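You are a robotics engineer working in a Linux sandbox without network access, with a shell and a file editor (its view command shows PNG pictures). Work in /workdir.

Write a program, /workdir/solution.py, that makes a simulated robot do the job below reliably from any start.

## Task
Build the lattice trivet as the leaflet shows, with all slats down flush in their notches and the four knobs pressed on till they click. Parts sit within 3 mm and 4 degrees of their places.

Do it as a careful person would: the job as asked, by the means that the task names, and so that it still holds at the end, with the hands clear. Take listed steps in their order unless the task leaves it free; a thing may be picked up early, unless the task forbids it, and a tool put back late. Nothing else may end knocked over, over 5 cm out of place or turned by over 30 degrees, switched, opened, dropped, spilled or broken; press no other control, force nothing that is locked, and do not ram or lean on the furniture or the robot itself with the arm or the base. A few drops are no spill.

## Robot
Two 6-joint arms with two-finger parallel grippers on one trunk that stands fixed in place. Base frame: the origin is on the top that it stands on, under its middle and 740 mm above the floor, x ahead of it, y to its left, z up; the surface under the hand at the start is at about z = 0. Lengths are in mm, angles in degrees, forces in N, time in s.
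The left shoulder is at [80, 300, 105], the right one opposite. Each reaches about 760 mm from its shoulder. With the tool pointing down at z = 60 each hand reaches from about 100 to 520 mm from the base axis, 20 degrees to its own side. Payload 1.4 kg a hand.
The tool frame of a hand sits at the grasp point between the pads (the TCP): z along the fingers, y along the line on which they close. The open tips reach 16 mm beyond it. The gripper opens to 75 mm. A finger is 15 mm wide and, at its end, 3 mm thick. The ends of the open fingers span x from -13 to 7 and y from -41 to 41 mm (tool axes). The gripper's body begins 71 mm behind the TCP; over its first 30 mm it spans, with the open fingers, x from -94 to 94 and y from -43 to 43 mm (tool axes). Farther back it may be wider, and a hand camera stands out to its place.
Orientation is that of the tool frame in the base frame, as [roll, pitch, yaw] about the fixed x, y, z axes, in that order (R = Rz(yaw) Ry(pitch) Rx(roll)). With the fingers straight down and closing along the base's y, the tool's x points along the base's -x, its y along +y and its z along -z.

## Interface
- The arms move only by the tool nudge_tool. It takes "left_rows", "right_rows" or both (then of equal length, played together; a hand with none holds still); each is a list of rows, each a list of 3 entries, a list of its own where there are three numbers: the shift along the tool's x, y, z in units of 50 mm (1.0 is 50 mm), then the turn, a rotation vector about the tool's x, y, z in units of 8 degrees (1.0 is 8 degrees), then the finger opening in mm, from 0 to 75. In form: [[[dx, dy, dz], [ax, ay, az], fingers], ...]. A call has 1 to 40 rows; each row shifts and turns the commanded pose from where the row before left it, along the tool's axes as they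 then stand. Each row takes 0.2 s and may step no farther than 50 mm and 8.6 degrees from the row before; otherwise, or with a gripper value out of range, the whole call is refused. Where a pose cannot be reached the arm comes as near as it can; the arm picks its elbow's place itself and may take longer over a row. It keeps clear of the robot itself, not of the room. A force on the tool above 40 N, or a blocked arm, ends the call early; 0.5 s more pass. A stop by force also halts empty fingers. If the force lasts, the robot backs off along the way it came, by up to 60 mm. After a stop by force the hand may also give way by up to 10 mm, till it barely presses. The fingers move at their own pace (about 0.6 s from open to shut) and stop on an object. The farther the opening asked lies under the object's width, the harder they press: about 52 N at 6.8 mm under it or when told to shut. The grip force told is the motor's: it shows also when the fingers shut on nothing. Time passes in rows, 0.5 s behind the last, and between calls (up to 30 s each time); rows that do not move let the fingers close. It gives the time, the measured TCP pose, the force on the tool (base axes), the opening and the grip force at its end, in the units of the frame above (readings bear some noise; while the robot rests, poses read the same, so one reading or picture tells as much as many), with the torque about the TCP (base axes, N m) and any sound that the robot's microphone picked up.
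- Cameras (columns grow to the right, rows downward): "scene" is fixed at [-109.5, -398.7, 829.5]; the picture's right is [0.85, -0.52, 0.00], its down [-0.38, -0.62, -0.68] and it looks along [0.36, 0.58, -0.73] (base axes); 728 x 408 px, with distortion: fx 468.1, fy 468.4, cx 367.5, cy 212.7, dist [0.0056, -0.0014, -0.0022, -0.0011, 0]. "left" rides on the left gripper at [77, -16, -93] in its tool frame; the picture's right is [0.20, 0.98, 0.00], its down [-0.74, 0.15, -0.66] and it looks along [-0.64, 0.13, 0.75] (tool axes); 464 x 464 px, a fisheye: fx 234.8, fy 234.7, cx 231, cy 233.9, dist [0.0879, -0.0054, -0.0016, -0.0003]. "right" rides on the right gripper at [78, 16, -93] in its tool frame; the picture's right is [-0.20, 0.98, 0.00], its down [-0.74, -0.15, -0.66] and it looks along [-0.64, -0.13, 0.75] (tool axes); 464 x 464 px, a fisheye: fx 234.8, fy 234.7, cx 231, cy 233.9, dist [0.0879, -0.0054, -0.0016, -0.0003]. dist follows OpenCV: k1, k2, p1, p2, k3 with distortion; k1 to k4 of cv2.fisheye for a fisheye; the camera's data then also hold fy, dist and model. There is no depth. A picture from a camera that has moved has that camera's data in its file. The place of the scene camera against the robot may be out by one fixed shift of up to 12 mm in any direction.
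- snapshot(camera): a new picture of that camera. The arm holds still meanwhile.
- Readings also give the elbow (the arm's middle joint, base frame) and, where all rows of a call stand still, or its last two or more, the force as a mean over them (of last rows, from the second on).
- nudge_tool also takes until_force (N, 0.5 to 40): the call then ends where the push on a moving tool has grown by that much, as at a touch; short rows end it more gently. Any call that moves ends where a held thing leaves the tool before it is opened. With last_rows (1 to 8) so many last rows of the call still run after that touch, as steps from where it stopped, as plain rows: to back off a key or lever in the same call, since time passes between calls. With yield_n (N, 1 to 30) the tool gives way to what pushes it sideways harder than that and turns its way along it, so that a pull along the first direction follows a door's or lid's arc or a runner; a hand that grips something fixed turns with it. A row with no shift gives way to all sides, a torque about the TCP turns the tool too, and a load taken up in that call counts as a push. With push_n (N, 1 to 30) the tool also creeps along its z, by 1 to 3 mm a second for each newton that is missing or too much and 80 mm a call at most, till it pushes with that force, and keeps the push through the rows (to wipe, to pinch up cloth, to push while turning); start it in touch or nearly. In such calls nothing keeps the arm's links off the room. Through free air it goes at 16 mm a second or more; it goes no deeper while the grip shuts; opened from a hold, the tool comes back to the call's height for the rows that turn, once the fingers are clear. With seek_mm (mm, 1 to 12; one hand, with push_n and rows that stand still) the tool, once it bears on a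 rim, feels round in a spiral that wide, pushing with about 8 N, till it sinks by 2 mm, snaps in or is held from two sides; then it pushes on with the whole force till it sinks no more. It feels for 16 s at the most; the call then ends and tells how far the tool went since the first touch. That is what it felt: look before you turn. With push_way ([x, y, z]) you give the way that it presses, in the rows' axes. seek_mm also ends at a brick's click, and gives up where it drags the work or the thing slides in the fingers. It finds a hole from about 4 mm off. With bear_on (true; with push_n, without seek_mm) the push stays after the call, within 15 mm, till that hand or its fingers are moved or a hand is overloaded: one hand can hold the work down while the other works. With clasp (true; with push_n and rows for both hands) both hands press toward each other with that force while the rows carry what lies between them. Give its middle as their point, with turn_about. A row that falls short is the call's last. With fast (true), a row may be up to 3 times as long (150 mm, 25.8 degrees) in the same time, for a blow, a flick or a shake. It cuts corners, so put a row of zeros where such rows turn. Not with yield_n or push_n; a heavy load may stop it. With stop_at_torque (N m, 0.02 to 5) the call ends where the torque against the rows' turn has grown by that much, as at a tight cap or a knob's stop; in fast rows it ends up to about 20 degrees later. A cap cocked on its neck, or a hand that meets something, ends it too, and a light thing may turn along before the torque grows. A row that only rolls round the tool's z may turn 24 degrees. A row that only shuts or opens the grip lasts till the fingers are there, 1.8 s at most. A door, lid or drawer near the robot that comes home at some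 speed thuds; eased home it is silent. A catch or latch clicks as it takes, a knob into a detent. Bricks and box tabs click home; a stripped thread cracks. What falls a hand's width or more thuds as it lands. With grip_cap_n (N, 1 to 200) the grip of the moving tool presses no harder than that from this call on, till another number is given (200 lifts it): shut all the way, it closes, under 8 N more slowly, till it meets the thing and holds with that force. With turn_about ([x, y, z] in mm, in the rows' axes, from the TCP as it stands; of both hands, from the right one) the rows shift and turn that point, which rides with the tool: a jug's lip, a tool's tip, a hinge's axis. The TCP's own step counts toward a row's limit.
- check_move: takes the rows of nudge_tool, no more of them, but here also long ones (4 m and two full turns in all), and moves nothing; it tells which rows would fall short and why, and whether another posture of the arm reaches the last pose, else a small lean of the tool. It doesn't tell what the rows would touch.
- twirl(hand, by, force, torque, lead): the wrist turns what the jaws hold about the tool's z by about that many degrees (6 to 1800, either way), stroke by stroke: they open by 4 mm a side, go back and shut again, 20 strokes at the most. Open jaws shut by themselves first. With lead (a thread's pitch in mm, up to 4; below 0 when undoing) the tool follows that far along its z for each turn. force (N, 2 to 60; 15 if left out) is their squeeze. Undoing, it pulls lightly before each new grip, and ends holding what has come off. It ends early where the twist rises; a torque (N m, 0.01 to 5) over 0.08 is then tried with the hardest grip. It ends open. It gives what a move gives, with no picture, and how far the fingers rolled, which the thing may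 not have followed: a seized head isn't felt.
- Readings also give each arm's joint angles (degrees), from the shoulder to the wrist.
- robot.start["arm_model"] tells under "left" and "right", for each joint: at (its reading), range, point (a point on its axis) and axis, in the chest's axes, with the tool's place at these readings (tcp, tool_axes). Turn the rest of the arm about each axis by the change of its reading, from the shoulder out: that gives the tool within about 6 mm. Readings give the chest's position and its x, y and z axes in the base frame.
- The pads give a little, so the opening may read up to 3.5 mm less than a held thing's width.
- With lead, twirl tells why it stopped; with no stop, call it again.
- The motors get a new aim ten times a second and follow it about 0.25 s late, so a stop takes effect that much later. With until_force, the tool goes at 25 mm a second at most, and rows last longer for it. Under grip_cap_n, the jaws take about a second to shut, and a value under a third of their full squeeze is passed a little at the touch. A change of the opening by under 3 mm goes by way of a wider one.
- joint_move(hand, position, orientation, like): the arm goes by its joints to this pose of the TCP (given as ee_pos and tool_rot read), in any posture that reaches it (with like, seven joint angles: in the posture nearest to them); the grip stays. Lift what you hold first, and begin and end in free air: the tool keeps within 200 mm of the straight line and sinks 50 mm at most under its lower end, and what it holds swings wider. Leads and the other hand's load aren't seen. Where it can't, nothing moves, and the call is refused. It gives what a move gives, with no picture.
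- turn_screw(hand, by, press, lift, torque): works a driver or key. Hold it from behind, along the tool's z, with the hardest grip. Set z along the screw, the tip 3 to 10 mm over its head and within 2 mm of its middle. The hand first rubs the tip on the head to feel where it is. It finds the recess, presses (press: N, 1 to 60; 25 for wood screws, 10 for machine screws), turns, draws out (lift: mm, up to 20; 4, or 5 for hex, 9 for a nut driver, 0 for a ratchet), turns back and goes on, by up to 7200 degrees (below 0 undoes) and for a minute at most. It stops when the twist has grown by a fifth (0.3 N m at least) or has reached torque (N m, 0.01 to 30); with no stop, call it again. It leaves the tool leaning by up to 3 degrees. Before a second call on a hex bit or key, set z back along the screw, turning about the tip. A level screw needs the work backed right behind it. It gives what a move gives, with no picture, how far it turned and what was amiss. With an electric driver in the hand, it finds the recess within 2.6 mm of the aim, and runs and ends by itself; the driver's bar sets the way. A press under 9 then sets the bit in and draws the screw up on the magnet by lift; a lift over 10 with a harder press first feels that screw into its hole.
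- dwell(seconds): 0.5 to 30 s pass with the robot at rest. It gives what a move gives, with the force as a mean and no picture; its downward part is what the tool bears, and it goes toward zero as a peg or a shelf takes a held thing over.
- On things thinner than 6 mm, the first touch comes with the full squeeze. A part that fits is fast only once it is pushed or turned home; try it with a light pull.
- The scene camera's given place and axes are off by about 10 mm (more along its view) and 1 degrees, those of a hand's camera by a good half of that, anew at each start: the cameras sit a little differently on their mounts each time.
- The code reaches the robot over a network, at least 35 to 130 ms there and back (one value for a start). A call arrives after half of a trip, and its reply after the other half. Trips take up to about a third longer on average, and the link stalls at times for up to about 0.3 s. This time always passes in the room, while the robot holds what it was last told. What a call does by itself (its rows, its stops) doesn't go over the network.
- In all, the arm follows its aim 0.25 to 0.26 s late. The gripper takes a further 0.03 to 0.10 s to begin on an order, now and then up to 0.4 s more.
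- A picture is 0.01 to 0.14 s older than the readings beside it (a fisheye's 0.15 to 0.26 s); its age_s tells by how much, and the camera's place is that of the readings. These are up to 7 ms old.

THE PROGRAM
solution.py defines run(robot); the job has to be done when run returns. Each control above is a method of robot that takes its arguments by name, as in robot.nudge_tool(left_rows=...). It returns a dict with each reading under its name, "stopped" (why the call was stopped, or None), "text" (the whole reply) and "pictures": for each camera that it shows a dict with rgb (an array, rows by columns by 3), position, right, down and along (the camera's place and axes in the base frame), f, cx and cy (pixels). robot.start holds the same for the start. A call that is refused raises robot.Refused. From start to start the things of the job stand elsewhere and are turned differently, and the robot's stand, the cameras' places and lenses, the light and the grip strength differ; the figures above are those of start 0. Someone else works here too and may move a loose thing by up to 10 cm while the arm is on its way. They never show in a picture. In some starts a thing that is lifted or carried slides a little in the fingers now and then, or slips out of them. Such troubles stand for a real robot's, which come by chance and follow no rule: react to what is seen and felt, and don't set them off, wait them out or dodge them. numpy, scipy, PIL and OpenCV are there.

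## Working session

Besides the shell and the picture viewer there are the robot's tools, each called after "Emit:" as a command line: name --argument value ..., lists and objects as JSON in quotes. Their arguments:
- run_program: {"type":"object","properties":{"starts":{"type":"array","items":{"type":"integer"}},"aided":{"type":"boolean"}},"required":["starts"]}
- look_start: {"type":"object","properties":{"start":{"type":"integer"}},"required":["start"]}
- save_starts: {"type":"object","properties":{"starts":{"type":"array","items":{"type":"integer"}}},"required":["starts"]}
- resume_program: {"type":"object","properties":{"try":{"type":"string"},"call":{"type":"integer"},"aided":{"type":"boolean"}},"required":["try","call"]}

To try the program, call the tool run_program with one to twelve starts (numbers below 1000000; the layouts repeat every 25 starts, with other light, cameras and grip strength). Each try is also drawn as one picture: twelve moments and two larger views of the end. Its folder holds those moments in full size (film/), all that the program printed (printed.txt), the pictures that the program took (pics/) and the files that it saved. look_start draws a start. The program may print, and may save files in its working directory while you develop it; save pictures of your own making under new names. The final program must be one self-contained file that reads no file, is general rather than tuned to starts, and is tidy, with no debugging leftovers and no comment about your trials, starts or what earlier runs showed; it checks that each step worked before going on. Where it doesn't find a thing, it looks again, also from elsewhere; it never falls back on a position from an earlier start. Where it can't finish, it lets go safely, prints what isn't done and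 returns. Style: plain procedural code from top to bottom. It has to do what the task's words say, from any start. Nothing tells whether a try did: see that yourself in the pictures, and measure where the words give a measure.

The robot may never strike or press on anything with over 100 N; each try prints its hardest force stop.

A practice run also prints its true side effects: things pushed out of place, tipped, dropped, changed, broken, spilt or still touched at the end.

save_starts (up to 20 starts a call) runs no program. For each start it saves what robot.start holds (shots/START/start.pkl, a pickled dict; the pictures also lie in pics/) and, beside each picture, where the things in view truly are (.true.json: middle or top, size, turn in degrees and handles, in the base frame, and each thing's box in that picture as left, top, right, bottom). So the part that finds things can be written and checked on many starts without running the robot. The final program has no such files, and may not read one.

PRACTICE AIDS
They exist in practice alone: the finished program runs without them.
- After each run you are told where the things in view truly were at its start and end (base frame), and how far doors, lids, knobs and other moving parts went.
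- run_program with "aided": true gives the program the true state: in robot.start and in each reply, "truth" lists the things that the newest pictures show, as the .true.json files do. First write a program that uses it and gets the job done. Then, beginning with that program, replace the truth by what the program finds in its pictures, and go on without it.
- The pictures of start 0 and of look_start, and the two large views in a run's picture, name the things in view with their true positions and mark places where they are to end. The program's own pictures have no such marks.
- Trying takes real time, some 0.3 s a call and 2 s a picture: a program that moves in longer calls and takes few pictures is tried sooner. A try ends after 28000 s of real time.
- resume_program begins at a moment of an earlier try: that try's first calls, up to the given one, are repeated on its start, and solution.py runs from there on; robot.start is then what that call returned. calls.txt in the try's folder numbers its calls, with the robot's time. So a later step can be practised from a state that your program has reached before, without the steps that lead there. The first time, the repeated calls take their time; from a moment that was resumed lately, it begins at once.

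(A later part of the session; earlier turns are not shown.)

```bash
cd /workdir; cat dev/p6_plan.py
```

```text
# ---------------------------------------------------------------- keeping clear

def hand_points(arm, opening):
    """Points on the fingers, the gripper's body and the camera, in the tool's axes."""
    fingers = [np.column_stack([x, side * y, FINGER_Z]) for side in (-1, 1)
               for x in (0 * FINGER_Z + FINGER_FRONT, FINGER_BACK)
               for y in (0 * FINGER_Z + opening / 2, FINGER_THICKNESS + opening / 2)]
    camera = grid(*[[-14, 14]] * 3) @ arm['given camera'][:3, :3].T + CAMERA_PLACE[arm['name']]
    body = grid([-94, -60, -25, 7], [-43, 0, 43], [-71, -101])
    return np.vstack([*fingers, camera, body, [[50, 0, -125], [25, 0, -150]]])


def spheres(arm, q, opening, load=None):
    """Middles and radii of spheres that cover the hand, its load, the wrist and the forearm."""
    points = hand_points(arm, opening)
    if load:
        half = LENGTH[load['kind']] / 2
        points = np.vstack([points, apply(load['pose'], grid(np.linspace(-half, half, 11), [-6, 6], [0, SLAT_HEIGHT]))])
    moves = links(arm, q)
    motor = arm['point'][4] + np.array([[-35], [-5], [25]]) * arm['axis'][4]
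    middles = [apply(moves[..., 5, :, :] @ arm['tool'], points), apply(moves[..., 3, :, :], motor),
               apply(moves[..., 2, :, :], np.linspace(arm['point'][2], arm['point'][3], 6))]
    return np.concatenate(middles, -2), np.r_[[0] * len(points), [35] * 3, [40] * 6]


def other_arm(cell, arm):
    return cell['right' if arm is cell['left'] else 'left']


def tall_boxes(cell, arm):
    """What stands around, each as a pose, a box's low and high corner and the distance to keep from it.

    While one arm works, the other one is folded.
    """
    other = other_arm(cell, arm)
    upright = [(np.eye(4), 20, 62), (np.eye(4), 900, 36), (pose(other['point'][0] * [1, 1, 0]), 400, 75)]
    return ([(cell['leaflet'] @ SHEET, *LEAFLET_BOX, 8), (tool_pose(other, FOLDED), [-94, -61, -260], [94, 61, TIP], 20)]
            + [(foot, [0, 0, 0], [0, 0, height], radius) for foot, height, radius in upright])


def low_boxes(cell, parts, margin, frame=True):
    """The same for the table and what lies on it."""
    boxes = [(np.eye(4), [-2000, -2000, -100], [2000, 2000, 0], margin)]
    boxes += [(pose(cell[name]['point'][0] * [1, 1, 0]), *BASE_PLATE, margin) for name in ('left', 'right')]
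    if frame:
        boxes += [(cell['frame'], [-FRAME_LENGTH / 2, -FRAME_WIDTH / 2, 0],
                   [FRAME_LENGTH / 2, FRAME_WIDTH / 2, trivet_height(cell)], margin)]
    for part in parts:
        half = LENGTH[part['kind']] / 2
        if part['kind'] == 'knob':
            boxes += [(part['pose'], [0, 0, half], [0, 0, half], half + margin)]
        else:
            boxes += [(part['pose'], [-half, -SLAT_WIDTH / 2, 0], [half, SLAT_WIDTH / 2, SLAT_HEIGHT], margin)]
    return boxes


def trivet_height(cell):
    return RAIL_HEIGHT + (2 * KNOB_RADIUS if any(kind == 'knob' for kind, _ in cell['built']) else PIN_HEIGHT)


def carry_height(cell):
    """How high the underside of a part is carried."""
    return trivet_height(cell) + 14


def clearance(arm, q, opening, boxes, load=None):
    """For the arm's own shoulder and for each box, how much farther off the arm keeps than it has to."""
    middles, radii = spheres(arm, q, opening, load)
    middles = np.swapaxes(middles, -1, -2).copy()
    shoulder = pose(arm['point'][0] * [1, 1, 0], q[..., :1] * arm['axis'][0])
    rooms = []
    for T, low, high, margin in [(shoulder, [-30, -20, 0], [50, 20, 150], 4), *boxes]:
        into = inv(T @ pose(np.add(high, low) / 2))
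        beyond = abs(into[..., :3, :3] @ middles + into[..., :3, 3:]) - np.subtract(high, low)[:, None] / 2
        away = np.sqrt(np.square(beyond.clip(0)).sum(-2)) + beyond.max(-2).clip(None, 0)
        rooms.append((away - radii).min(-1) - margin)
    return np.stack(rooms, -1)


def in_reach(arm, path):
    """Whether the robot itself agrees to a path."""
    picked = np.unique(np.linspace(0, len(path) - 1, 40).round().astype(int))
    rows = rows_for(arm, tool_pose(arm, motor_angles(arm, path[picked])))
    return 'short' not in arm['robot'].check_move(**{arm['name'] + '_rows': rows})['text']


def travel(cell, arm, T, then=None):
    """Takes the tool to pose T, if need be by way of poses nearer to the arm's base. then must be in reach from there."""
    tall = tall_boxes(cell, arm)
    boxes = tall + low_boxes(cell, cell['parts'], 8, cell['frame'] is not None)
    stops, opening = [arm['goal'], solve(arm, T)[0]], max(arm['width'], arm['opening'])
    wanted = np.r_[20, [12] * len(tall), [0] * (len(boxes) - len(tall))]
    least = np.minimum(wanted, clearance(arm, np.array(stops), opening, boxes, arm['load']).min(0) - 2)
    for end in tool_pose(arm, np.array(stops)):
        azimuth = bearing(arm, end[:3, 3])
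        roll = wrap(yaw_of(end) + 180 - azimuth)
        vias = grid([azimuth, azimuth - 20, azimuth + 20], [215, 285], [end[2, 3], 125], [roll, roll / 2])
        near, spare = solve(arm, polar_pose(arm, *vias.T))
        stops += list(near[(spare > 2) & (clearance(arm, near, opening, boxes, arm['load']) >= least).all(-1)])

    @cache
    def leg(a, b):
        path = swing(arm, stops[a], stops[b])
        return path if (clearance(arm, path, opening, boxes, arm['load']) >= least).all() else None

    lengths = 25 + abs(np.array(stops)[:, None] - stops).max(-1)
    ways = [(0, *between, 1) for count in range(3) for between in permutations(range(2, len(stops)), count)]
    ways.sort(key=lambda way: lengths[way[:-1], way[1:]].sum())
    free = (way for way in ways if all(leg(*step) is not None for step in sorted(pairwise(way), key=min)))
    for way in islice(free, 8):
        path = np.vstack([leg(a, b) for a, b in pairwise(way)])
        if in_reach(arm, path if then is None else np.vstack([path, straight(arm, [T, then])])):
            return follow(arm, path)
    raise Trouble('there is no free way')


# ---------------------------------------------------------------- choosing grips

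GRIP_HEIGHT = {'long': 12.5, 'pale': 18, 'red': 18, 'knob': KNOB_RADIUS + 1}
GAPE = {'long': 28, 'pale': 28, 'red': 28, 'knob': 38}
RELAY_COST = 25


def raised(T, height):
    return pose([0, 0, height]) @ T


def grips_for(kind, final):
    """Tool poses in a part's axes, and what each costs. Only the final ones let the part be put into the frame."""
    leans, tilts, height = np.arange(-15, 16, 5), [0], GRIP_HEIGHT[kind]
    offsets = {'long': {-19: 0, 19: 6}, 'knob': {0: 0}}.get(kind, {-35: 0, 1: 5, 37: 10})
    if not final:
        leans, tilts, height = np.arange(-52, 21, 3 if kind == 'knob' else 8), np.arange(-24, 25, 8), KNOB_RADIUS + 1
        offsets = {'long': [-100, -57, -19, 19, 57, 100], 'knob': [0]}.get(kind, [-80, -40, 0, 40, 80])
        offsets = {x: abs(x) / 10 for x in offsets}
    x, lean, tilt = grid(list(offsets), leans, tilts).T
    nil, steep = 0 * x, np.clip(-lean / 45, 0, 1)
    pad = np.column_stack([-2.5 + 3.5 * steep, nil, 9 + 2.5 * steep])
    grips = (pose(np.column_stack([x, nil, nil + height]), np.column_stack([tilt, nil, nil])) @ DOWN
             @ pose(turn=np.column_stack([nil, lean, nil])) @ pose(-pad))
    return grips, np.array([offsets[offset] for offset in x]) + abs(lean) / 2 + tilt ** 2 / 12


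def between_pads(kind, T):
    """The pose that the pads leave to a part which lay at T in the tool's axes before they closed."""
    pad = apply(inv(T), [[0, 0, 9]])[0, 0]
    middle = pose([0, 0, KNOB_RADIUS] if kind == 'knob' else [pad, 0, SLAT_HEIGHT / 2])
    T = T @ middle
    turn = np.degrees(np.cross(T[:3, 1], [0, 1, 0])) * (kind != 'knob')
    return pose(T[:3, 3] * [1, 0, 1], turn) @ pose(turn=gap(T)[3:]) @ inv(middle)


def holds(cell, arm, kind, T, grips, low):
    """The ways to hold a part at pose T: for each grip the cost of the best one, and the part's pose that goes with it.

    A slat is the same after half a turn, and a knob after any.
    """
    turned = T @ pose(turn=grid([0], [0], np.arange(0, 360, 6 if kind == 'knob' else 180)))
    tools = turned[:, None] @ grips
    (q, over), spare = solve(arm, np.array([tools, raised(tools, carry_height(cell) - T[2, 3])]))
    spare = spare.min(0)
    costs, able = np.full(spare.shape, np.inf), spare > 2.5
    if able.any():
        q, over = q[able], over[able]
        room = clearance(arm, np.array([q, over]), GAPE[kind], tall_boxes(cell, arm)).min(0)
        near = clearance(arm, q, GAPE[kind], low)[:, 1:].min(-1)
        cost = (12 - spare[able]).clip(0) + (35 - room[:, 0]).clip(0) + (20 - room[:, 1:].min(-1)).clip(0)
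        cost += 2 * (2 - near).clip(0) + abs(q[:, 5]) / 40 + abs(over - arm['goal']).max(-1) / 60
        costs[able] = np.where((room.min(-1) < 0) | (near < -3), np.inf, cost)
    return costs.min(0), turned[costs.argmin(0)]


def best_grip(cell, arm, part, grips, costs):
    """The cheapest way to take a part, with costs added for the grips."""
    low = low_boxes(cell, [other for other in cell['parts'] if other is not part], 1, part['pose'][2, 3] < 4)
    cost, poses = holds(cell, arm, part['kind'], part['pose'], grips, low)
    best = np.argmin(cost + costs)
    return {'arm': arm, 'part': part, 'pose': poses[best], 'grip': grips[best], 'cost': (cost + costs)[best]}


def final_grips(cell, kind, place):
    """The grips with which a part can go to its place, and what they cost there."""
    grips, costs = grips_for(kind, True)
    return grips, costs + holds(cell, cell['left'], kind, cell['frame'] @ place, grips, low_boxes(cell, [], 1, False))[0]


def free_spots(cell, kind, near):
    """Poses for a part on bare table within easy reach, the nearest to a pose first."""
    azimuth, radius, turn = grid(np.arange(-75, 106, 6), np.arange(200, 441, 40),
                                 [0] if kind == 'knob' else [0, -30, 30, -60, 60]).T
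    spots = polar_pose(cell['left'], azimuth, radius, 0, turn) @ DOWN
    bare = (cell['map'][..., CHANNEL['table']] > .6) & ~footprint(cell['frame'], FRAME_LENGTH / 2, FRAME_WIDTH / 2)
    room = cv2.distanceTransform(bare.astype(np.uint8), cv2.DIST_L2, 3) * CELL
    spines = apply(spots, grid(np.linspace(-.5, .5, 11) * LENGTH[kind], [0], [0]))
    spots = spots[look_up(room, (spines - MAP[0, 0])[..., 1::-1] / CELL).min(1) > 24]
    return spots[np.argsort(norm(spots[:, :2, 3] - near[:2, 3], axis=1))]


def plan_put_down(cell, arm, load, place):
    """A spot for a held part from which the left hand can take it again for its place; None if there is none."""
    kind, grip = load['kind'], inv(load['pose'])
    grips, costs = final_grips(cell, kind, place)
    least, best = np.inf, None
    for spot in free_spots(cell, kind, arm['pose']):
        (cost,), (T,) = holds(cell, arm, kind, spot, grip[None], low_boxes(cell, cell['parts'], 1))
        if cost < least:
            again = best_grip(cell, cell['left'], {'kind': kind, 'pose': spot}, grips, costs - min(costs.min(), 1e3))
            if cost + min(again['cost'], 100) < least:
                least, best = cost + min(again['cost'], 100), T
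        if least < 20:
            break
    return best


def plan_fetch(cell, kind, place):
    """Which part to take, with which arm and grip. A part that lies badly has to be laid elsewhere first."""
    def plans_for(arm, grips, costs, final):
        return [dict(best_grip(cell, arm, part, grips, costs + 40 * max(.8 - part['match'], 0)), final=final)
                for part in cell['parts'] if part['kind'] == kind]

    grips, costs = final_grips(cell, kind, place)
    plans = plans_for(cell['left'], grips, costs - min(costs.min(), 1e3), True)
    if not any(plan['cost'] < RELAY_COST for plan in plans):
        grips, costs = grips_for(kind, False)
        plans += plans_for(cell['left'], grips, costs + RELAY_COST, False)
        plans += plans_for(cell['right'], grips, costs + RELAY_COST + 8, False)
    for plan in sorted(plans, key=lambda plan: plan['cost']):
        load = {'kind': kind, 'pose': between_pads(kind, inv(plan['grip']))}
        if plan['cost'] < np.inf and (plan['final'] or plan_put_down(cell, plan['arm'], load, place) is not None):
            return plan
    raise Lost('no %s part is in sight and within reach' % kind)
```

```bash
cd /workdir; cat dev/p7_steps.py dev/p8_run.py
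```

```text
# ---------------------------------------------------------------- looking round

def snapshot(arm):
    return make_view(arm['robot'].snapshot(camera=arm['name'])['pictures'][arm['name']], arm)


def without_load(view):
    """The view with the held part blanked out."""
    load, mask = view['arm']['load'], view['open'].copy()
    if load:
        half = LENGTH[load['kind']] / 2 + 2
        side = max(SLAT_WIDTH / 2, (half - 2) * (load['kind'] == 'knob')) + 1
        corners = grid(np.linspace(-half, half, 26), [-side, side], [-1, SLAT_HEIGHT + 2])
        pixels = project(view, apply(inv(view['arm']['camera']) @ load['pose'], corners)).round().astype(np.int32)
        for first in range(0, len(pixels) - 4, 4):
            cv2.fillConvexPoly(mask, cv2.convexHull(pixels[first:first + 8]), 0)
    return dict(view, open=mask, classes=view['classes'] * mask[..., None])


def look(cell, arm):
    """A new picture from a hand, which also brings the map and the list of parts up to date."""
    view = snapshot(arm)
    add_to_map(cell, without_load(view))
    list_parts(cell)
    return view


def fold(cell, arm):
    if abs(arm['goal'] - FOLDED).max() > 8:
        travel(cell, arm, tool_pose(arm, FOLDED))


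def tour(cell, arm):
    """Pictures from all round an arm's base, each time from other places."""
    stops = {'left': [(100, 0), (70, 0), (50, -80), (40, 0), (10, 0), (-20, 0), (-30, 80), (-45, 0), (-70, 0)],
             'right': [(10, 0), (33, 0), (50, -20), (68, 0), (62, 45)]}[arm['name']]
    fold(cell, other_arm(cell, arm))
    turn, farther, lean = [(0, 0, 0), (-14, 75, 14), (7, -40, 0)][arm['tours'] % 3]
    arm['tours'] += 1
    arm['opening'], views = 75, []
    for azimuth, roll in stops:
        T = polar_pose(arm, azimuth + turn, (260 if roll else 285) + farther, 150, roll, lean)
        q, spare = solve(arm, T)
        if spare > 0 and clearance(arm, q, 75, tall_boxes(cell, arm)).min() > 18:
            with suppress(Trouble):
                travel(cell, arm, T)
                views.append(snapshot(arm))
    return views


def survey(cell, arm):
    """Maps what is round an arm and learns how its joints err; the first time also where its camera sits."""
    views, leading = tour(cell, arm), arm is cell['left']
    if len(views) < 3:
        raise Lost('the %s hand cannot look round' % arm['name'])
    if not arm['known']:
        camera, share = camera_on_hand(arm, views)
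        if share < .6:
            raise Lost('the %s camera does not show its fingers' % arm['name'])
        arm['camera'] = camera
        for view in views:
            develop(view)
    if leading:
        redraw_map(cell, views, .001)
        find_frame(cell)
    frame = calibrate(cell, arm, views, 20 if leading else 6)
    if leading:
        cell['frame'], cell['leaflet'] = frame, find_leaflet(views)
    redraw_map(cell, views, .001 if leading else .03)
    arm['known'], cell['duds'] = True, []
    list_parts(cell)


def see_frame(cell, view):
    """The frame's pose as a view shows it."""
    outline, view = outline_of(trivet_shape(cell), spacing=3), without_load(view)
    changes = grid(*[np.arange(-9, 10, 1.5)] * 2, [-2, 2], [0], [0], np.arange(-3, 4))
    for moved in (False, True):
        if moved:
            add_to_map(cell, view)
            find_frame(cell)
        T, hits, share = locate(view, outline, inv(view['pose']) @ cell['frame'], changes, [4, 4, 3, 1, 1, 2])
        if hits > 100 and share > .45:
            T = view['pose'] @ T
            cell['frame'] = level(*T[:2, 3], yaw_of(T))
            return T
    raise Lost('the frame is not where it was')


def see_load(view):
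    """The held part's pose; also notes how it sits in the fingers, in which it may have slid."""
    arm = view['arm']
    load, knob = arm['load'], arm['load']['kind'] == 'knob'
    slides = grid(np.arange(-9, 10, 1.5), [0], np.arange(-9, 10, 1.5), [0], [0] if knob else np.arange(-8, 9, 2), [0])
    T, hits, share = locate(view, part_outline(load['kind']), inv(arm['camera']) @ between_pads(load['kind'], load['pose']),
                            slides, [1.5, .7, 1.5, .001, .001, .001] if knob else [2, .7, 2, .4, 1.5, .6])
    if hits < 15 or share < .35:
        raise Trouble('the part is not in the fingers as it should be')
    load['pose'] = arm['camera'] @ T
    return view['pose'] @ T


# ---------------------------------------------------------------- taking and putting down

def over(cell, T):
    """A part's pose lifted to the carrying height."""
    return raised(T, carry_height(cell) - T[2, 3])


def holding(arm, kind):
    return -4.5 < arm['width'] - (2 * KNOB_RADIUS if kind == 'knob' else SLAT_WIDTH) < 1.5


def rise(cell, arm):
    """Straight up, till the fingertips or the load are at the carrying height."""
    T = tool_pose(arm, arm['goal'])
    low = (T @ (arm['load']['pose'] if arm['load'] else pose([0, 0, TIP + 4])))[2, 3]
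    if low < carry_height(cell) - 5:
        move(arm, [raised(T, carry_height(cell) - low)], 10)


def take(cell, plan, view):
    """Closes in on the part under the hand and lifts it."""
    arm, kind, grip = plan['arm'], plan['part']['kind'], plan['grip']
    turn, T = kind != 'knob', plan['pose']
    if view is not None:
        T = measure(view, kind, T, [6, 4 if turn else 6, 0, 0, 0, 2 * turn], [3, 3, 2, *np.multiply([.5, .5, 1], turn + .001)])
    if T is None:
        cell['duds'].append(plan['pose'])
        list_parts(cell)
        raise Trouble('what looked like a %s part is none' % kind)
    if view is not None:
        move(arm, [raised(T, 26) @ grip])
        T = measure(snapshot(arm), kind, T, [3, 2, 0, 0, 0, turn], [2, 2, 2, *np.multiply([.5, .5, 1], turn + .001)])
    if T is None:
        raise Trouble('the %s part has gone' % kind)
    move(arm, [raised(T, 22) @ grip, T @ grip], 6)
    before = arm['pose']
    set_fingers(arm, 0)
    if not holding(arm, kind):
        raise Trouble('the fingers closed to %.1f mm' % arm['width'])
    arm['load'] = {'kind': kind, 'pose': between_pads(kind, inv(before) @ T)}
    cell['parts'] = [part for part in cell['parts'] if part is not plan['part']]
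    cell['map'][footprint(T, LENGTH[kind] / 2 + 6, 14)] = np.eye(len(COLOURS))[CHANNEL['table']]
    move(arm, [raised(T, 15) @ grip, over(cell, T) @ grip], 9)


def let_go(cell, arm):
    set_fingers(arm, GAPE[arm['load']['kind']] if arm['load'] else max(arm['width'] + 16, GAPE['long']))
    arm['load'] = None
    rise(cell, arm)


def put_down(cell, arm, place):
    """Lays the held part on the table, where the left hand can take it well for its place."""
    for _ in range(4):
        T = plan_put_down(cell, arm, arm['load'], place)
        if T is None:
            raise Trouble('there is no free spot on the table')
        grip = inv(arm['load']['pose'])
        if norm(gap(over(cell, T) @ grip, arm['pose'])[:3]) < 12:
            break
        travel(cell, arm, over(cell, T) @ grip, T @ grip)
        with suppress(Trouble):
            see_load(look(cell, arm))
    move(arm, [over(cell, T) @ grip, raised(T, 10) @ grip], 10)
    move(arm, [raised(T, -2.5) @ grip], 3, False)
    part = {'kind': arm['load']['kind'], 'pose': T, 'match': 1}
    let_go(cell, arm)
    look(cell, arm)
    return part


def fetch(cell, kind, place):
    """Gets a part of this kind into the left hand, held so that it can go to its place."""
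    view = None
    for _ in range(12):
        plan = plan_fetch(cell, kind, place)
        arm = plan['arm']
        if not arm['known']:
            survey(cell, arm)
            continue
        fold(cell, other_arm(cell, arm))
        above = over(cell, plan['pose']) @ plan['grip']
        way = gap(above, arm['pose'])
        if view is None or view['arm'] is not arm or norm(way[:3]) > 25 or norm(way[3:]) > 20:
            arm['opening'] = GAPE[kind]
            travel(cell, arm, above, plan['pose'] @ plan['grip'])
            view = look(cell, arm)
            continue
        take(cell, plan, view)
        if plan['final']:
            return
        put_down(cell, arm, place)
        view = None
    raise Trouble('no %s part could be taken' % kind)


# ---------------------------------------------------------------- fitting

ALONG_SLACK = {'long': 4, 'pale': 1.5, 'red': 1.5, 'knob': 1}


def see_both(cell, place):
    """The held part's place in the frame, and how far off that the part is, in the place's axes."""
    view = snapshot(cell['left'])
    held = see_load(view)
    target = see_frame(cell, view) @ place
    return target, gap(inv(target) @ held)


def at_ends(kind, miss):
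    """How far a part is off its place at the worse of its ends: across and upwards."""
    lever = np.radians(LENGTH[kind] / 2) * (kind != 'knob')
    return abs(miss[1]) + lever * abs(miss[5]), miss[2] + lever * abs(miss[4])


def bring(arm, target, shifts, pace=3):
    """Moves the held part through these shifts from its place, where it may touch."""
    return move(arm, target @ pose(shifts) @ inv(arm['load']['pose']), pace, False)


def height_over(arm, target):
    return (inv(target) @ arm['pose'] @ arm['load']['pose'])[2, 3]


def carry_over(cell, place):
    """Carries the held part to over its place, and gives that place turned as suits the hand."""
    arm = cell['left']
    grip = inv(arm['load']['pose'])
    (cost,), (T,) = holds(cell, arm, arm['load']['kind'], cell['frame'] @ place, grip[None], low_boxes(cell, [], 1, False))
    if cost == np.inf:
        raise Trouble('the part cannot reach its place as it is held')
    travel(cell, arm, over(cell, T) @ grip, T @ grip)
    anchor(arm)
    return inv(cell['frame']) @ T


def line_up(cell, place, rim):
    """Holds the part a little over the rim of its place till it is in line with it."""
    arm = cell['left']
    kind = arm['load']['kind']
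    for tries in range(10):
        target, miss = see_both(cell, place)
        slack = .7 + .08 * tries
        if rim + 1.5 < miss[2] < rim + 9 and at_ends(kind, miss)[0] < slack and abs(miss[0]) < slack * ALONG_SLACK[kind]:
            return target
        if norm(miss[:2]) > 20:
            raise Trouble('the frame has been moved')
        run_up(arm, target @ pose([0, 0, rim + 5]) @ inv(arm['load']['pose']))
    raise Trouble('the %s part cannot be lined up' % kind)


def slide_into_line(cell, place, target, miss):
    """Slides a long slat along its notches till its ends are even with the frame, so that the short ones will fit."""
    aim = 0
    for tries in range(8):
        if abs(miss[0]) < .5 + .05 * tries:
            return
        aim -= .5 * miss[0] * (tries > 0)
        bring(cell['left'], target, [[aim - 7, 0, 4], [aim, 0, .5]], 2.2)
        target, miss = see_both(cell, place)


def fit_slat(cell, place):
    """Lowers the held slat into its notches, deep enough to be let go."""
    arm = cell['left']
    kind = arm['load']['kind']
    for _ in range(4):
        target = line_up(cell, place, SLAT_HEIGHT)
        bring(arm, target, [[0, 0, SLAT_HEIGHT - 8]])
        if height_over(arm, target) < SLAT_HEIGHT - 3.5:
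            bring(arm, target, [[0, 0, -3]])
        target, miss = see_both(cell, place)
        if 4 < at_ends(kind, miss)[1] < SLAT_HEIGHT - 5:
            bring(arm, target, [[-3, 0, 5], [3, 0, 3], [-2, 0, 0], [0, 0, -4]], 1.5)
            target, miss = see_both(cell, place)
            if at_ends(kind, miss)[1] > 4:
                bring(arm, target, [[0, 0, miss[2]]])
        if at_ends(kind, miss)[1] < SLAT_HEIGHT - 5:
            if kind == 'long':
                slide_into_line(cell, place, target, miss)
            return
        move(arm, [raised(arm['pose'], SLAT_HEIGHT + 9 - 2 * miss[2] + at_ends(kind, miss)[1])], 5, False)
    raise Trouble('the %s slat does not go into its notches' % kind)


def fit_knob(cell, place):
    """Sets the held knob on its pin and presses it till it clicks."""
    arm = cell['left']
    for _ in range(4):
        target = line_up(cell, place, PIN_HEIGHT)
        bring(arm, target, [[0, 0, 0]], 2)
        if height_over(arm, target) < PIN_HEIGHT - 2.5:
            reply = bring(arm, target, [[0, 0, -24], [0, 0, -25], [0, 0, -1]])
            if 'click' in reply['text'] or height_over(arm, target) < 1:
                return
        bring(arm, target, [[0, 0, PIN_HEIGHT + 7]])
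    raise Trouble('the knob does not go onto its pin')


def see_placed(cell, view, kind, place):
    """The pose of the part that sits at a place and how far it is off that, or None if none sits there."""
    target = see_frame(cell, view) @ place
    if kind == 'knob':
        outline, spread = ball_outline, [.3, .3, 2, .001, .001, .001]
        changes = grid([0], [0], np.arange(0, 9), [0], [0], [0])
    else:
        outline, spread = part_outline(kind, placed(trivet_shape(cell), inv(place).round())), [2, .3, 1, .3, .5, .15]
        changes = grid(np.arange(-4, 5), [0], np.arange(0, 15, 2), [0], np.arange(-4, 5), [0])
    T, _, share = locate(view, outline, inv(view['pose']) @ target, changes, spread)
    if share < .4 or colour_share(view, kind, T)[0] < .2:
        return None
    return view['pose'] @ T, gap(inv(target) @ view['pose'] @ T)


def inspect(cell, kind, place):
    """Whether a part that was let go sits right at its place. One that sits badly is taken out again."""
    arm, T = cell['left'], cell['frame'] @ place
    grips, costs = final_grips(cell, kind, place)
    if norm(gap(arm['pose'], T)[:2]) > 60:
        plan = best_grip(cell, arm, {'kind': kind, 'pose': T}, grips, costs)
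        arm['opening'] = GAPE[kind]
        travel(cell, arm, over(cell, plan['pose']) @ plan['grip'])
    seen = see_placed(cell, snapshot(arm), kind, place)
    if seen is None:
        return False
    T, miss = seen
    if at_ends(kind, miss)[1] < 2.5 and (kind != 'long' or abs(miss[0]) < 1):
        return True
    plan = best_grip(cell, arm, {'kind': kind, 'pose': T}, grips, costs)
    arm['opening'] = GAPE[kind]
    travel(cell, arm, over(cell, plan['pose']) @ plan['grip'])
    take(cell, plan, None)
    return False
# ---------------------------------------------------------------- the job

JOBS = ([('long', level(0, y, 0, SEAT_HEIGHT)) for y in LONG_SLOTS]
        + [('pale', level(x, 0, 90, SEAT_HEIGHT)) for x in SHORT_SLOTS[::2]]
        + [('red', level(x, 0, 90, SEAT_HEIGHT)) for x in SHORT_SLOTS[1::2]]
        + [('knob', level(x, y, 0, RAIL_HEIGHT)) for x, y in PINS])


def set_up(robot):
    """Finds the leaflet in the first pictures and draws both hands away from it."""
    cell = {'left': make_arm(robot, 'left'), 'right': make_arm(robot, 'right'), 'frame': None, 'parts': [], 'built': [],
            'duds': [], 'map': np.zeros(MAP.shape[:2] + (len(COLOURS),), np.float32), 'weight': np.zeros(MAP.shape[:2] + (1,))}
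    cell['leaflet'] = find_leaflet([make_view(picture, cell.get(name)) for name, picture in robot.start['pictures'].items()])
    for arm in (cell['right'], cell['left']):
        tcp = arm['pose'][:3, 3]
        azimuth = bearing(arm, tcp)
        drawn_in = polar_pose(arm, azimuth, min(distance(arm, tcp), 260), max(tcp[2], 150), wrap(yaw_of(arm['pose']) + 180 - azimuth))
        with suppress(Trouble):
            follow(arm, swing(arm, arm['goal'], solve(arm, drawn_in)[0]))
    return cell


def free_hands(cell, place):
    """Lifts the hands clear and lays down what they hold."""
    for arm in (cell['left'], cell['right']):
        if arm['load'] and not holding(arm, arm['load']['kind']):
            arm['load'] = None
        if arm['load']:
            rise(cell, arm)
            put_down(cell, arm, place)
        elif arm['opening'] == 0 or arm['pose'][2, 3] < 100:
            let_go(cell, arm)
            look(cell, arm)


def build(cell, kind, place):
    """Brings one part to its place and checks it there. Tells whether that worked."""
    arm, released, trouble = cell['left'], False, None
    for _ in range(10):
        try:
            if trouble:
                free_hands(cell, place)
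            if isinstance(trouble, Lost) or not arm['known']:
                survey(cell, arm)
                if not released and kind not in [part['kind'] for part in cell['parts']]:
                    survey(cell, cell['right'])
            trouble = None
            if not released:
                if not arm['load']:
                    fetch(cell, kind, place)
                (fit_knob if kind == 'knob' else fit_slat)(cell, carry_over(cell, place))
                released = True
                let_go(cell, arm)
            if inspect(cell, kind, place):
                cell['built'].append((kind, place))
                return True
            released = False
        except Trouble as error:
            trouble, released = error, released and not arm['load']
            print('%s part: %s' % (kind, trouble))
    return False


def run(robot):
    cell = set_up(robot)
    for kind, place in JOBS:
        if not build(cell, kind, place):
            break
    with suppress(Trouble):
        free_hands(cell, place)
    with suppress(Trouble):
        fold(cell, cell['left'])
    left = [kind for kind, _ in JOBS[len(cell['built']):]]
    print('Not done: ' + ', '.join('%d %s' % (left.count(kind), kind) for kind in COUNT if kind in left) if left else 'The trivet is built.')
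```

```bash
cd /workdir; cat dev/fake.py dev/dbg.py dev/show.py dev/rl.py dev/build.py dev/env.py dev/ed.py
```

```text
# offline stand-in: python3 dev/fake.py LAYOUT [seed] [faults: m(ove) s(lide) d(rop) f(rame)]
import sys,os,pickle,glob,time,json
n=int(sys.argv[1]); seed=int(sys.argv[2]) if len(sys.argv)>2 else 0; faults=sys.argv[3] if len(sys.argv)>3 else ''
src=''.join(open(f).read()+'\n' for f in sorted(glob.glob('/workdir/dev/p[0-9]_*.py')))+open('/workdir/dev/dbg.py').read()
for x in sys.argv[4:]: src+=open('/workdir/dev/'+x).read()
d='/tmp/fake/%d_%d%s'%(n,seed,faults); os.system('rm -rf '+d); os.makedirs(d); os.chdir(d); open('s.py','w').write(src)
exec(compile(src,d+'/s.py','exec'),globals())
rg=np.random.default_rng(seed*100+n)
LAY=pickle.load(open('/workdir/dev/lay.pkl','rb'))[n]
G=np.array([-.15,-.44]); BR={'table':140,'knob':200,'pale':175,'frame':85,'long':48,'red':45}
RGB={k:BR[k]*np.exp([G[0]+c[0],0,G[1]+c[1]]) for k,c in COLOURS.items()}
LIGHT=np.array([.35,.2,.9])
class Robot:
    class Refused(Exception): pass
    def __init__(s):
        s.start=pickle.load(open('/workdir/shots/%d/start.pkl'%n,'rb')); s.clock=0; s.pics=0
        s.arms={k:make_arm(s,k) for k in('left','right')}
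        for k,a in s.arms.items():
            a['errors']=rg.normal(0,[.3,.4,.4,.6,1.8,1.8,.2,.3,.3]); a['camera']=a['given camera']@pose(rg.normal([0,0,9],2.5),rg.normal(0,.3,3)); a['held']=None; a['sound']=''
            p=s.start['pictures'][k]; v,u=np.indices((464,464)); x,y=(u-p['cx'])/p['f'],(v-p['cy'])/p['fy']; r=np.hypot(x,y)+1e-9
            th=np.linspace(0,1.7,400); th=np.interp(r,th*np.polyval([*p['dist'][3::-1],1],th**2),th)
            a['rays']=np.stack([np.sin(th)*x/r,np.sin(th)*y/r,np.cos(th)],-1).astype(np.float32); a['tp']=s.true(a,a['read q'])
        s.frame=LAY['frame']; s.parts=[dict(kind=p['kind'],pose=p['pose'].copy(),inside=False) for p in LAY['parts']]; s.todo={f:rg.integers(0,13) for f in faults}; s.picks=0
    def true(s,a,q): return tool_pose(a,q+joint_errors(a,q))
    def reply(s,stopped=None):
        r={'stopped':stopped,'clock':s.clock,'text':'ok'}
        for k,a in s.arms.items():
            T=tool_pose(a,a['read q']); r['text']+=a['sound']; a['sound']=''
            r.update({k+'_ee_pos':list(T[:3,3].round(1)),k+'_tool_rot':list(Rotation.from_matrix(T[:3,:3]).as_euler('xyz',degrees=True).round(1)),k+'_grip_width':a['width'],k+'_contact_force':[0,0,round(a.get('F',0),1)]})
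        return r
    def check_move(s,**k): return {'text':'fine'}
    def joint_move(s,hand,position,orientation,like):
        s.arms[hand]['aim']=pose(position,np.degrees(Rotation.from_euler('xyz',orientation,degrees=True).as_rotvec())); s.clock+=.9; return s.reply()
    def place_of(s,p,T):
        best=None
        for kind,pl in JOBS:
            if kind!=p['kind']: continue
            for h in (np.eye(4),HALF_TURN):
                t=s.frame@pl@h; m=gap(inv(t)@T)
                if kind=='knob': m[3:]=0
                if best is None or norm(m[:2])+abs(m[5])<norm(best[1][:2])+abs(best[1][5]): best=t,m
        return best
    def support(s,p,T):
        t,m=s.place_of(p,T); k=p['kind']; rim=8 if k=='knob' else 20
        loc=apply(inv(s.frame)@T,grid(np.linspace(-.5,.5,21)*LENGTH[k],[0],[0]))
        if not((abs(loc[:,0])<128)&(abs(loc[:,1])<103)).any(): p['inside']=False; return T,max(0,-T[2,3])
        if m[2]>rim: p['inside']=False; return T,0
        if not p['inside']:
            p['inside']=(norm(m[:2])<1.3) if k=='knob' else (at_ends(k,m)[0]<1.5 and abs(m[0])<10)
            if not p['inside']: return T,rim-m[2]
        floor=0
        if k in('pale','red'):
            off=max([abs(s.place_of(o,o['pose'])[1][0]) for o in s.parts if o['kind']=='long' and o['inside']]+[0])
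            if (abs(m[0])>1.7 and p.get('z',20)>9) or off>1.5: floor=10
        p['z']=max(m[2],floor)
        if k=='knob': return pose([*(t[:2,3]-T[:2,3]),0])@T,max(0,-m[2])
        return t@pose([m[0] if k=='long' or p['z']>9 else np.clip(m[0],-.5,.5),np.clip(m[1],-.3,.3),m[2]],[m[3],m[4],np.clip(m[5],-.05,.05)]),max(0,floor-m[2])
    def row(s,a,row):
        if norm(row[0])>1.001 or norm(row[1])>8.6/8: raise s.Refused('row too long %s'%row)
        a['aim']=a['aim']@pose(np.array(row[0])*50,np.array(row[1])*8); cmd,sp=solve(a,a['aim'])
        if sp<-3: print('FAKE out of reach',sp)
        q=a.get('free',a['read q']); band=np.array([.55,.7,.7,.8,.9,.8]); e=cmd-q; moving=abs(e)>band+.12
        a['free']=q=np.where(moving,cmd-np.sign(e)*(band+rg.normal(0,.09,6)),q); T=s.true(a,q); a['F']=0; p=a['held']
        if p:
            P,up=s.support(p,T@a['rel']); p['pose']=raised(P,up); T=p['pose']@inv(a['rel']); a['F']=up*1.1; q=motor_angles(a,solve(a,T)[0])
            if p['kind']=='knob' and p['inside'] and a['F']>14 and not p.get('click') and s.place_of(p,p['pose'])[1][2]<1: p['click']=True; a['sound']=' a click'
        a['read q']=q; a['tp']=T; s.clock+=.2
        if p and p['pose'][2,3]>35 and rg.random()<.08:
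            if s.todo.get('s',99)<s.picks: del s.todo['s']; a['rel']=pose([rg.normal(0,3),0,rg.normal(2,2)],[0,rg.normal(0,3)*(p['kind']!='knob'),0])@a['rel']; print('FAKE slide')
            if s.todo.get('d',99)<s.picks: del s.todo['d']; print('FAKE drop'); s.drop(a); a['width']=0; return 'the held thing left the tool'
        if not p and row[2]>0:
            near=min(s.parts,key=lambda o:norm(o['pose'][:3,3]-T[:3,3]))
            if s.todo.get('m',99)<=s.picks and T[2,3]<100 and norm(near['pose'][:3,3]-T[:3,3])<110 and not near['inside']:
                for _ in range(200):
                    P=pose([*rg.uniform(-70,70,2),0])@near['pose']; sp=lambda k,P:apply(P,grid(np.linspace(-.5,.5,21)*LENGTH[k],[0],[0]))
                    if all(norm(sp(near['kind'],P)[:,None]-sp(o['kind'],o['pose']),axis=2).min()>25 for o in s.parts if o is not near) and s.support(dict(near),P)[1]==0 and apply(inv(LAY['leaflet']),sp(near['kind'],P))[:,0].max()<-15 and distance(s.arms['left'],sp(near['kind'],P)).min()>120: near['pose']=P; print('FAKE moved',near['kind']); del s.todo['m']; break
        if p and s.todo.get('f',99)<s.picks and 150<norm(T[:2,3]-s.frame[:2,3])<220:
            M=pose([*rg.uniform(-35,5,2),0]); s.frame=M@s.frame; del s.todo['f']; print('FAKE frame moved',M[:2,3])
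            for o in s.parts:
                if o['inside']: o['pose']=M@o['pose']
        if p and row[2]>a['width']+1: s.drop(a)
        if not a['held']:
            for o in s.parts:
                w=22 if o['kind']=='knob' else 12; pad=apply(inv(o['pose'])@T,[[0,0,10]])[0]
                if row[2]<w<a['width'] and abs(pad[0])<LENGTH[o['kind']]/2-3 and 0<pad[2]<24 and abs(pad[1])<(a['width']-w)/2:
                    a['held']=o; a['rel']=between_pads(o['kind'],inv(T)@o['pose']); a['width']=w-.7; s.picks+=1; print('FAKE gripped at',pad); break
            else: a['width']=row[2]
        pts=apply(T,hand_points(a,a['width']))
        if pts[:,2].min()<-2: print('FAKE hand in table',pts[:,2].min())
        if a['F']>40: return 'force'
    def drop(s,a):
        p=a['held']; a['held']=None; t,m=s.place_of(p,p['pose'])
        if p['inside'] and m[2]<19:
            P,up=s.support(p,t@pose([m[0],m[1],0])); p['pose']=raised(P,up)
        else:
            P=level(*p['pose'][:2,3],yaw_of(p['pose'])); print('FAKE released at height',p['pose'][2,3]); p['pose']=raised(P,28*(s.support(dict(p),P)[1]>0)); p['inside']=False
    def nudge_tool(s,left_rows=None,right_rows=None):
        a=s.arms['left' if left_rows else 'right']; s.clock+=.6; assert len(left_rows or right_rows)<=40; json.dumps(left_rows or right_rows)
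        for row in left_rows or right_rows:
            why=s.row(a,row)
            if why: a['aim']=tool_pose(a,a['read q']); return s.reply(why)
        return s.reply()
    def snapshot(s,camera):
        a=s.arms[camera]; pic=dict(s.start['pictures'][camera]); C=a['tp']@a['camera']; view=dict(pic,pose=C); s.pics+=1
        D=a['rays']@C[:3,:3].T.astype(np.float32); eye=C[:3,3]; depth=np.where(D[...,2]<-.01,-eye[2]/np.minimum(D[...,2],-.01),1e5); im=np.where((depth<1100)[...,None],RGB['table'],[70,70,80]).astype(np.float32); isheld=np.zeros(depth.shape,bool)
        def window(T,lo,hi):
            px=pixels_of(view,apply(T,grid(*[np.linspace(lo[i],hi[i],2+int((hi[i]-lo[i])/25)) for i in range(3)]))); u0,v0=np.clip(px.min(0)-3,0,464).astype(int); u1,v1=np.clip(px.max(0)+4,0,464).astype(int); return np.s_[v0:v1,u0:u1]
        def put(w,t,hit,N,col,held):
            hit=hit&(t<depth[w])&(t>0); depth[w][hit]=t[hit]; im[w][hit]=col*(.55+.45*np.clip(N[hit]@LIGHT,-.3,1))[:,None]; isheld[w][hit]=held
        def boxes(T,bs,col,held=False):
            e=apply(inv(T),[eye])[0].astype(np.float32)
            for lo,hi in np.float32(bs):
                w=window(T,lo,hi); d=D[w]@T[:3,:3].astype(np.float32)+1e-9
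                if d.size==0: continue
                A,B=(lo-e)/d,(hi-e)/d; en=np.minimum(A,B); ex=np.maximum(A,B); t=np.maximum(np.maximum(en[...,0],en[...,1]),en[...,2])
                put(w,t,t<np.minimum(np.minimum(ex[...,0],ex[...,1]),ex[...,2]),(-np.sign(d)*(en==t[...,None]))@T[:3,:3].T,col,held)
        boxes(s.frame,FRAME['boxes'],RGB['frame']); boxes(LAY['leaflet']@SHEET,[[[0,-210,0],[2,210,297]]],RGB['knob']*1.2)
        for p in s.parts:
            if p['kind']!='knob': boxes(p['pose'],SHAPES[p['kind']]['boxes'],RGB[p['kind']],p is a['held']); continue
            w=window(p['pose'],[-11,-11,0],[11,11,22]); c=apply(p['pose'],[[0,0,11]])[0]-eye; b=D[w]@c; disc=b*b-c@c+121; t=b-np.sqrt(disc.clip(0))
            put(w,t,disc>0,(D[w]*t[...,None]-c)/11*.5+[0,0,.5],RGB['knob'],p is a['held'])
        im2=im.copy()
        for side in(-1,1):
            f,b=finger_lines(a['width'],side); m=np.zeros((464*4,464*4),np.uint8)
            for i in range(5):
                c=np.vstack([f[i:i+2],b[i:i+2],f[i:i+2]*[1,0,1]+[0,side*a['width']/2,0]])
                cv2.fillPoly(m,[cv2.convexHull(np.round((project(view,apply(inv(a['camera']),c))+.5)*4-.5).astype(np.int32))],255)
            m=cv2.resize(m,(464,464),interpolation=cv2.INTER_AREA)[...,None]/255; im2=im2*(1-m)+m*25
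        im2[isheld]=im[isheld]; pic['rgb']=np.clip(blurred(im2,.7)+rg.normal(0,1.5,im.shape),0,255).astype(np.uint8); s.clock+=.15
        return {'pictures':{camera:pic},'text':'','stopped':None}
R=Robot(); t=time.time(); run(R)
ok=[p['inside'] and norm(R.place_of(p,p['pose'])[1][:3])<2 for p in R.parts]
builtins.print('layout',n,faults,'done %d/13'%sum(ok),'clock %.0f pics %d cpu %.0f'%(R.clock,R.pics,time.time()-t),'|',os.popen("grep -h 'FAKE [hosdmf]\\|part: \\|Error' log.txt | cut -c1-90 | head -8 | tr '\\n' ';'").read())


# ================================================================ practice only
import pickle, traceback, time, copy, builtins
np.set_printoptions(precision=2, suppress=True, linewidth=200)
LOG, DBG = [], {'clock': 0, 'n': 0, 'calls': 0, 'cell': None, 'pics': 0}
TXT = open('log.txt', 'w')


def print(*a):
    builtins.print('%4.0f c%d' % (DBG['clock'], DBG['calls']), *a, file=TXT, flush=True)


def note(tag, **kw):
    LOG.append((tag, copy.deepcopy(kw)))


def save_log():
    pickle.dump(LOG, open('log.pkl', 'wb'))


def slim(view):
    return {k: view[k] for k in ('pose', 'dist', 'model', 'f', 'fy', 'cx', 'cy', 'opening', 'id', 'read q') if k in view}


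def state(cell):
    return {k: ({a: b for a, b in v.items() if a != 'robot'} if k in ('left', 'right') else v) for k, v in cell.items() if k not in ('map', 'weight')}


class Spy:
    def __init__(self, robot):
        self.robot, self.start, self.Refused = robot, robot.start, robot.Refused

    def __getattr__(self, name):
        def call(**kw):
            DBG['calls'] += 1
            r = getattr(self.robot, name)(**kw)
            DBG['clock'] = r.get('clock', DBG['clock'])
            DBG['last'] = r
            if name == 'snapshot':
                p = r['pictures'][kw['camera']]
                p['id'] = DBG['pics'] = DBG['calls']
                cv2.imwrite('v%04d.png' % p['id'], p['rgb'][..., ::-1])
                if r.get('truth'): note('truth', id=p['id'], things=r['truth'])
            if name == 'check_move' and 'short' in r['text']: print('   check:', r['text'][-200:])
            keys = set(r) - DBG.setdefault('keys', set(self.start))
            if keys: print('   KEYS', {k: str(r[k])[:80] for k in keys}); DBG['keys'] |= keys
            if r.get('stopped'): print('   STOP', r['stopped'])
            extra = [l for l in r['text'].split('\n') if any(w in l.lower() for w in ('sound', 'click', 'thud', 'heard', 'short', 'left the', 'seek', 'sank', 'slip', 'microphone'))]
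            if extra and name != 'check_move': print('   TEXT', extra)
            return r
        return call


def traced(name, after):
    f = globals().get(name)
    if f is None: return

    def g(*a, **k):
        t = time.process_time()
        try:
            r = f(*a, **k)
        except Trouble as e:
            print(name, 'TROUBLE', e)
            raise
        DBG['cpu'] = time.process_time() - t
        after(r, *a, **k)
        return r
    globals()[name] = g


def place_text(T):
    return '(%.0f,%.0f,%.0f)' % (*T[:2, 3], yaw_of(T))


def grip_text(g):
    return 'x%d/l%d' % (round((g @ [-2.5, 0, 9, 1])[0]), round(gap(inv(DOWN) @ g)[4]))


def _follow(r, arm, path, free=True):
    print('   move', len(path), 'z%.0f' % tool_pose(arm, arm['goal'])[2, 3], 'miss', gap(arm['pose'], tool_pose(arm, arm['goal'])), 'F', r[arm['name'] + '_contact_force'], 'w', arm['width'])
    note('move', id=DBG['calls'], arm=arm['name'], path=np.array(path), q=arm['q'], lag=arm['lag'], free=free)


def _fit(r, view, outline, T, spread, reaches=None):
    if 'id' in view:
        pts = outline(inv(r[0])[:3, 3])[0]
        note('fit', view=slim(view), T0=T, T=r[0], hits=r[1], share=r[2], pts=pts.astype(np.float16))
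        print('      fit v%d n%d hits %d share %.2f' % (view['id'], len(pts), r[1], r[2]), gap(inv(T) @ r[0]))


def _state(r, cell, *a, **k):
    DBG['cell'] = cell
    note('state', id=DBG['calls'], cell=state(cell), map=(cell['map'] * 255).astype(np.uint8) if DBG.get('maps') else None)


def _list(r, cell):
    DBG['cell'] = cell
    print('   parts', ' '.join('%s%s%.2f' % (p['kind'][0], place_text(p['pose']), p['match']) for p in cell['parts']), 'cpu %.1f' % DBG['cpu'])
    im = (cell['map'] @ np.array([[60, 90, 60], [255, 255, 255], [0, 255, 255], [0, 128, 255], [255, 0, 0], [0, 0, 255]], np.float32)).astype(np.uint8)
    for p in cell['parts']:
        a, b = [tuple(int(v) for v in np.round((x[:2] - MAP[0, 0, :2]) / CELL)[::-1]) for x in p['spine'][[0, -1]]]
        cv2.line(im, a, b, (255, 0, 255), 1)
    cv2.imwrite('m%04d.png' % DBG['calls'], im[::-1, ::-1])


traced('follow', _follow)
traced('fit_outline', _fit)
traced('list_parts', _list)
traced('survey', lambda r, cell, arm: (print('KNOWN', arm['name'], arm['errors'], 'cam', gap(arm['camera'], arm['given camera']), 'frame', place_text(cell['frame']), 'leaflet', place_text(cell['leaflet']), 'cpu %.1f' % DBG['cpu']), _state(r, cell)))
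traced('plan_fetch', lambda p, cell, kind, place: print('PLAN', kind, p['arm']['name'], place_text(p['pose']), grip_text(p['grip']), 'cost %.0f' % p['cost'], p['final'], 'cpu %.1f' % DBG['cpu']))
traced('take', lambda r, cell, plan, view: (print('TAKEN', plan['part']['kind'], plan['arm']['width'], gap(plan['arm']['load']['pose'], inv(plan['grip']))), _state(r, cell)))
traced('colour_share', lambda r, view, kind, T: print('      colour', kind, '%.2f seen %.2f' % r))
traced('see_both', lambda r, cell, place: (print('  MISS', r[1], 'frame', place_text(cell['frame']), 'load', gap(inv(cell['left']['load']['pose']), DOWN)), _state(r, cell)))
traced('see_placed', lambda r, cell, view, kind, place: (print('PLACED', kind, r and r[1]), _state(r, cell)))
traced('height_over', lambda r, arm, target: print('  HEIGHT %.1f' % r))
traced('put_down', lambda r, cell, arm, place: print('PUT', place_text(r['pose'])))
traced('build', lambda r, cell, kind, place: (print('BUILT' if r else 'FAILED', kind), _state(r, cell), save_log()))
traced('travel', lambda *a, **k: None)
_run = run


def run(robot):
    note('start', s=robot.start)
    try:
        (main if 'main' in globals() else _run)(Spy(robot))
    except Exception:
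        print(traceback.format_exc())
    finally:
        print('END cpu %.0f' % time.process_time())
        save_log()
# show.py RUN id id ... : overlays of the fits
exec(open('dev/env.py').read())
d=sys.argv[1]; LOG=pickle.load(open('runs/%s/log.pkl'%d,'rb')); ims=[]
sc=2 if len(sys.argv)<=6 else 1
for i in map(int,sys.argv[2:]):
    rgb=cv2.imread('runs/%s/v%04d.png'%(d,i))[...,::-1]; im=draw({'rgb':rgb},[],sc); k=0
    for tag,e in LOG:
        if tag=='fit' and e['view']['id']==i:
            im=draw(None,project(e['view'],apply(e['T'],e['pts'].astype(float)))[::2 if sc==1 else 1],sc,[(0,255,255),(255,255,0),(255,0,255),(0,255,0),(0,0,255)][k%5],im); k+=1
    ims.append(im)
mont(ims,2 if sc==2 else 4,'dev/a.png',1,sys.argv[2:])
# load a run's views
exec(open('dev/env.py').read())
class Run:
    def __init__(s,d):
        s.d='runs/'+d; s.LOG=pickle.load(open(s.d+'/log.pkl','rb'))
        s.states=[e for t,e in s.LOG if t=='state']; s.fits={}
        for t,e in s.LOG:
            if t=='fit': s.fits.setdefault(e['view']['id'],[]).append(e)
    def cell(s,i):
        c=[e for e in s.states if e['id']<=i]; return (c[-1] if c else s.states[0])['cell']
    def view(s,i,name='left'):
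        v=dict(s.fits[i][0]['view']); v['rgb']=cv2.imread(s.d+'/v%04d.png'%i)[...,::-1].copy(); v['arm']=s.cell(i)[v.get('name',name)]; develop(v); return v
import sys,glob
parts=[open(f).read().strip('\n') for f in sorted(glob.glob('dev/p[0-9]_*.py'))]
if len(sys.argv)>1:
    parts+=[open('dev/dbg.py').read()]+[open('dev/'+f).read() for f in sys.argv[1:]]
open('solution.py','w').write('\n\n\n'.join(parts)+'\n')
import sys,glob,json,pickle,time; sys.path.insert(0,'dev')
for f in sorted(glob.glob('dev/p[0-9]_*.py')): exec(compile(open(f).read(),f,'exec'),globals())
from mont import mont
np.set_printoptions(precision=2, suppress=True, linewidth=200)
def draw(view,uv,scale=2,col=(0,255,255),im=None):
    if im is None: im=cv2.resize(np.ascontiguousarray(view['rgb'][...,::-1]).astype(np.uint8),None,fx=scale,fy=scale,interpolation=cv2.INTER_CUBIC)
    for u,v in np.reshape(uv,(-1,2)):
        x,y=int(round((u+.5)*scale-.5)),int(round((v+.5)*scale-.5))
        if 0<=x<im.shape[1] and 0<=y<im.shape[0]: im[y,x]=col; im[y,min(x+1,im.shape[1]-1)]=col
    return im
def truth(n):
    th={}
    for k in (n%25,n%25+25):
        for f in glob.glob('shots/%d/pics/*.true.json'%k):
            for t in json.load(open(f))['things']: th[(t['name'],tuple(t['centre']))]=t
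    for d in glob.glob('runs/011_start*'):
        if int(d.split('start')[1])%25==n%25:
            for tag,e in pickle.load(open(d+'/log.pkl','rb'))[:9]:
                for t in (e.get('truth') or []): th[(t['name'],tuple(t['centre']))]=t
    return list(th.values())
def sub(f,*pairs):
    p='/workdir/dev/'+f; s=open(p).read()
    for a,b in pairs:
        assert s.count(a)>=1,(f,a); s=s.replace(a,b)
    open(p,'w').write(s)
def between(f,a,b,new):
    p='/workdir/dev/'+f; s=open(p).read(); i=s.index(a); j=s.index(b,i) if b else len(s)
    open(p,'w').write(s[:i]+new+s[j:])
```

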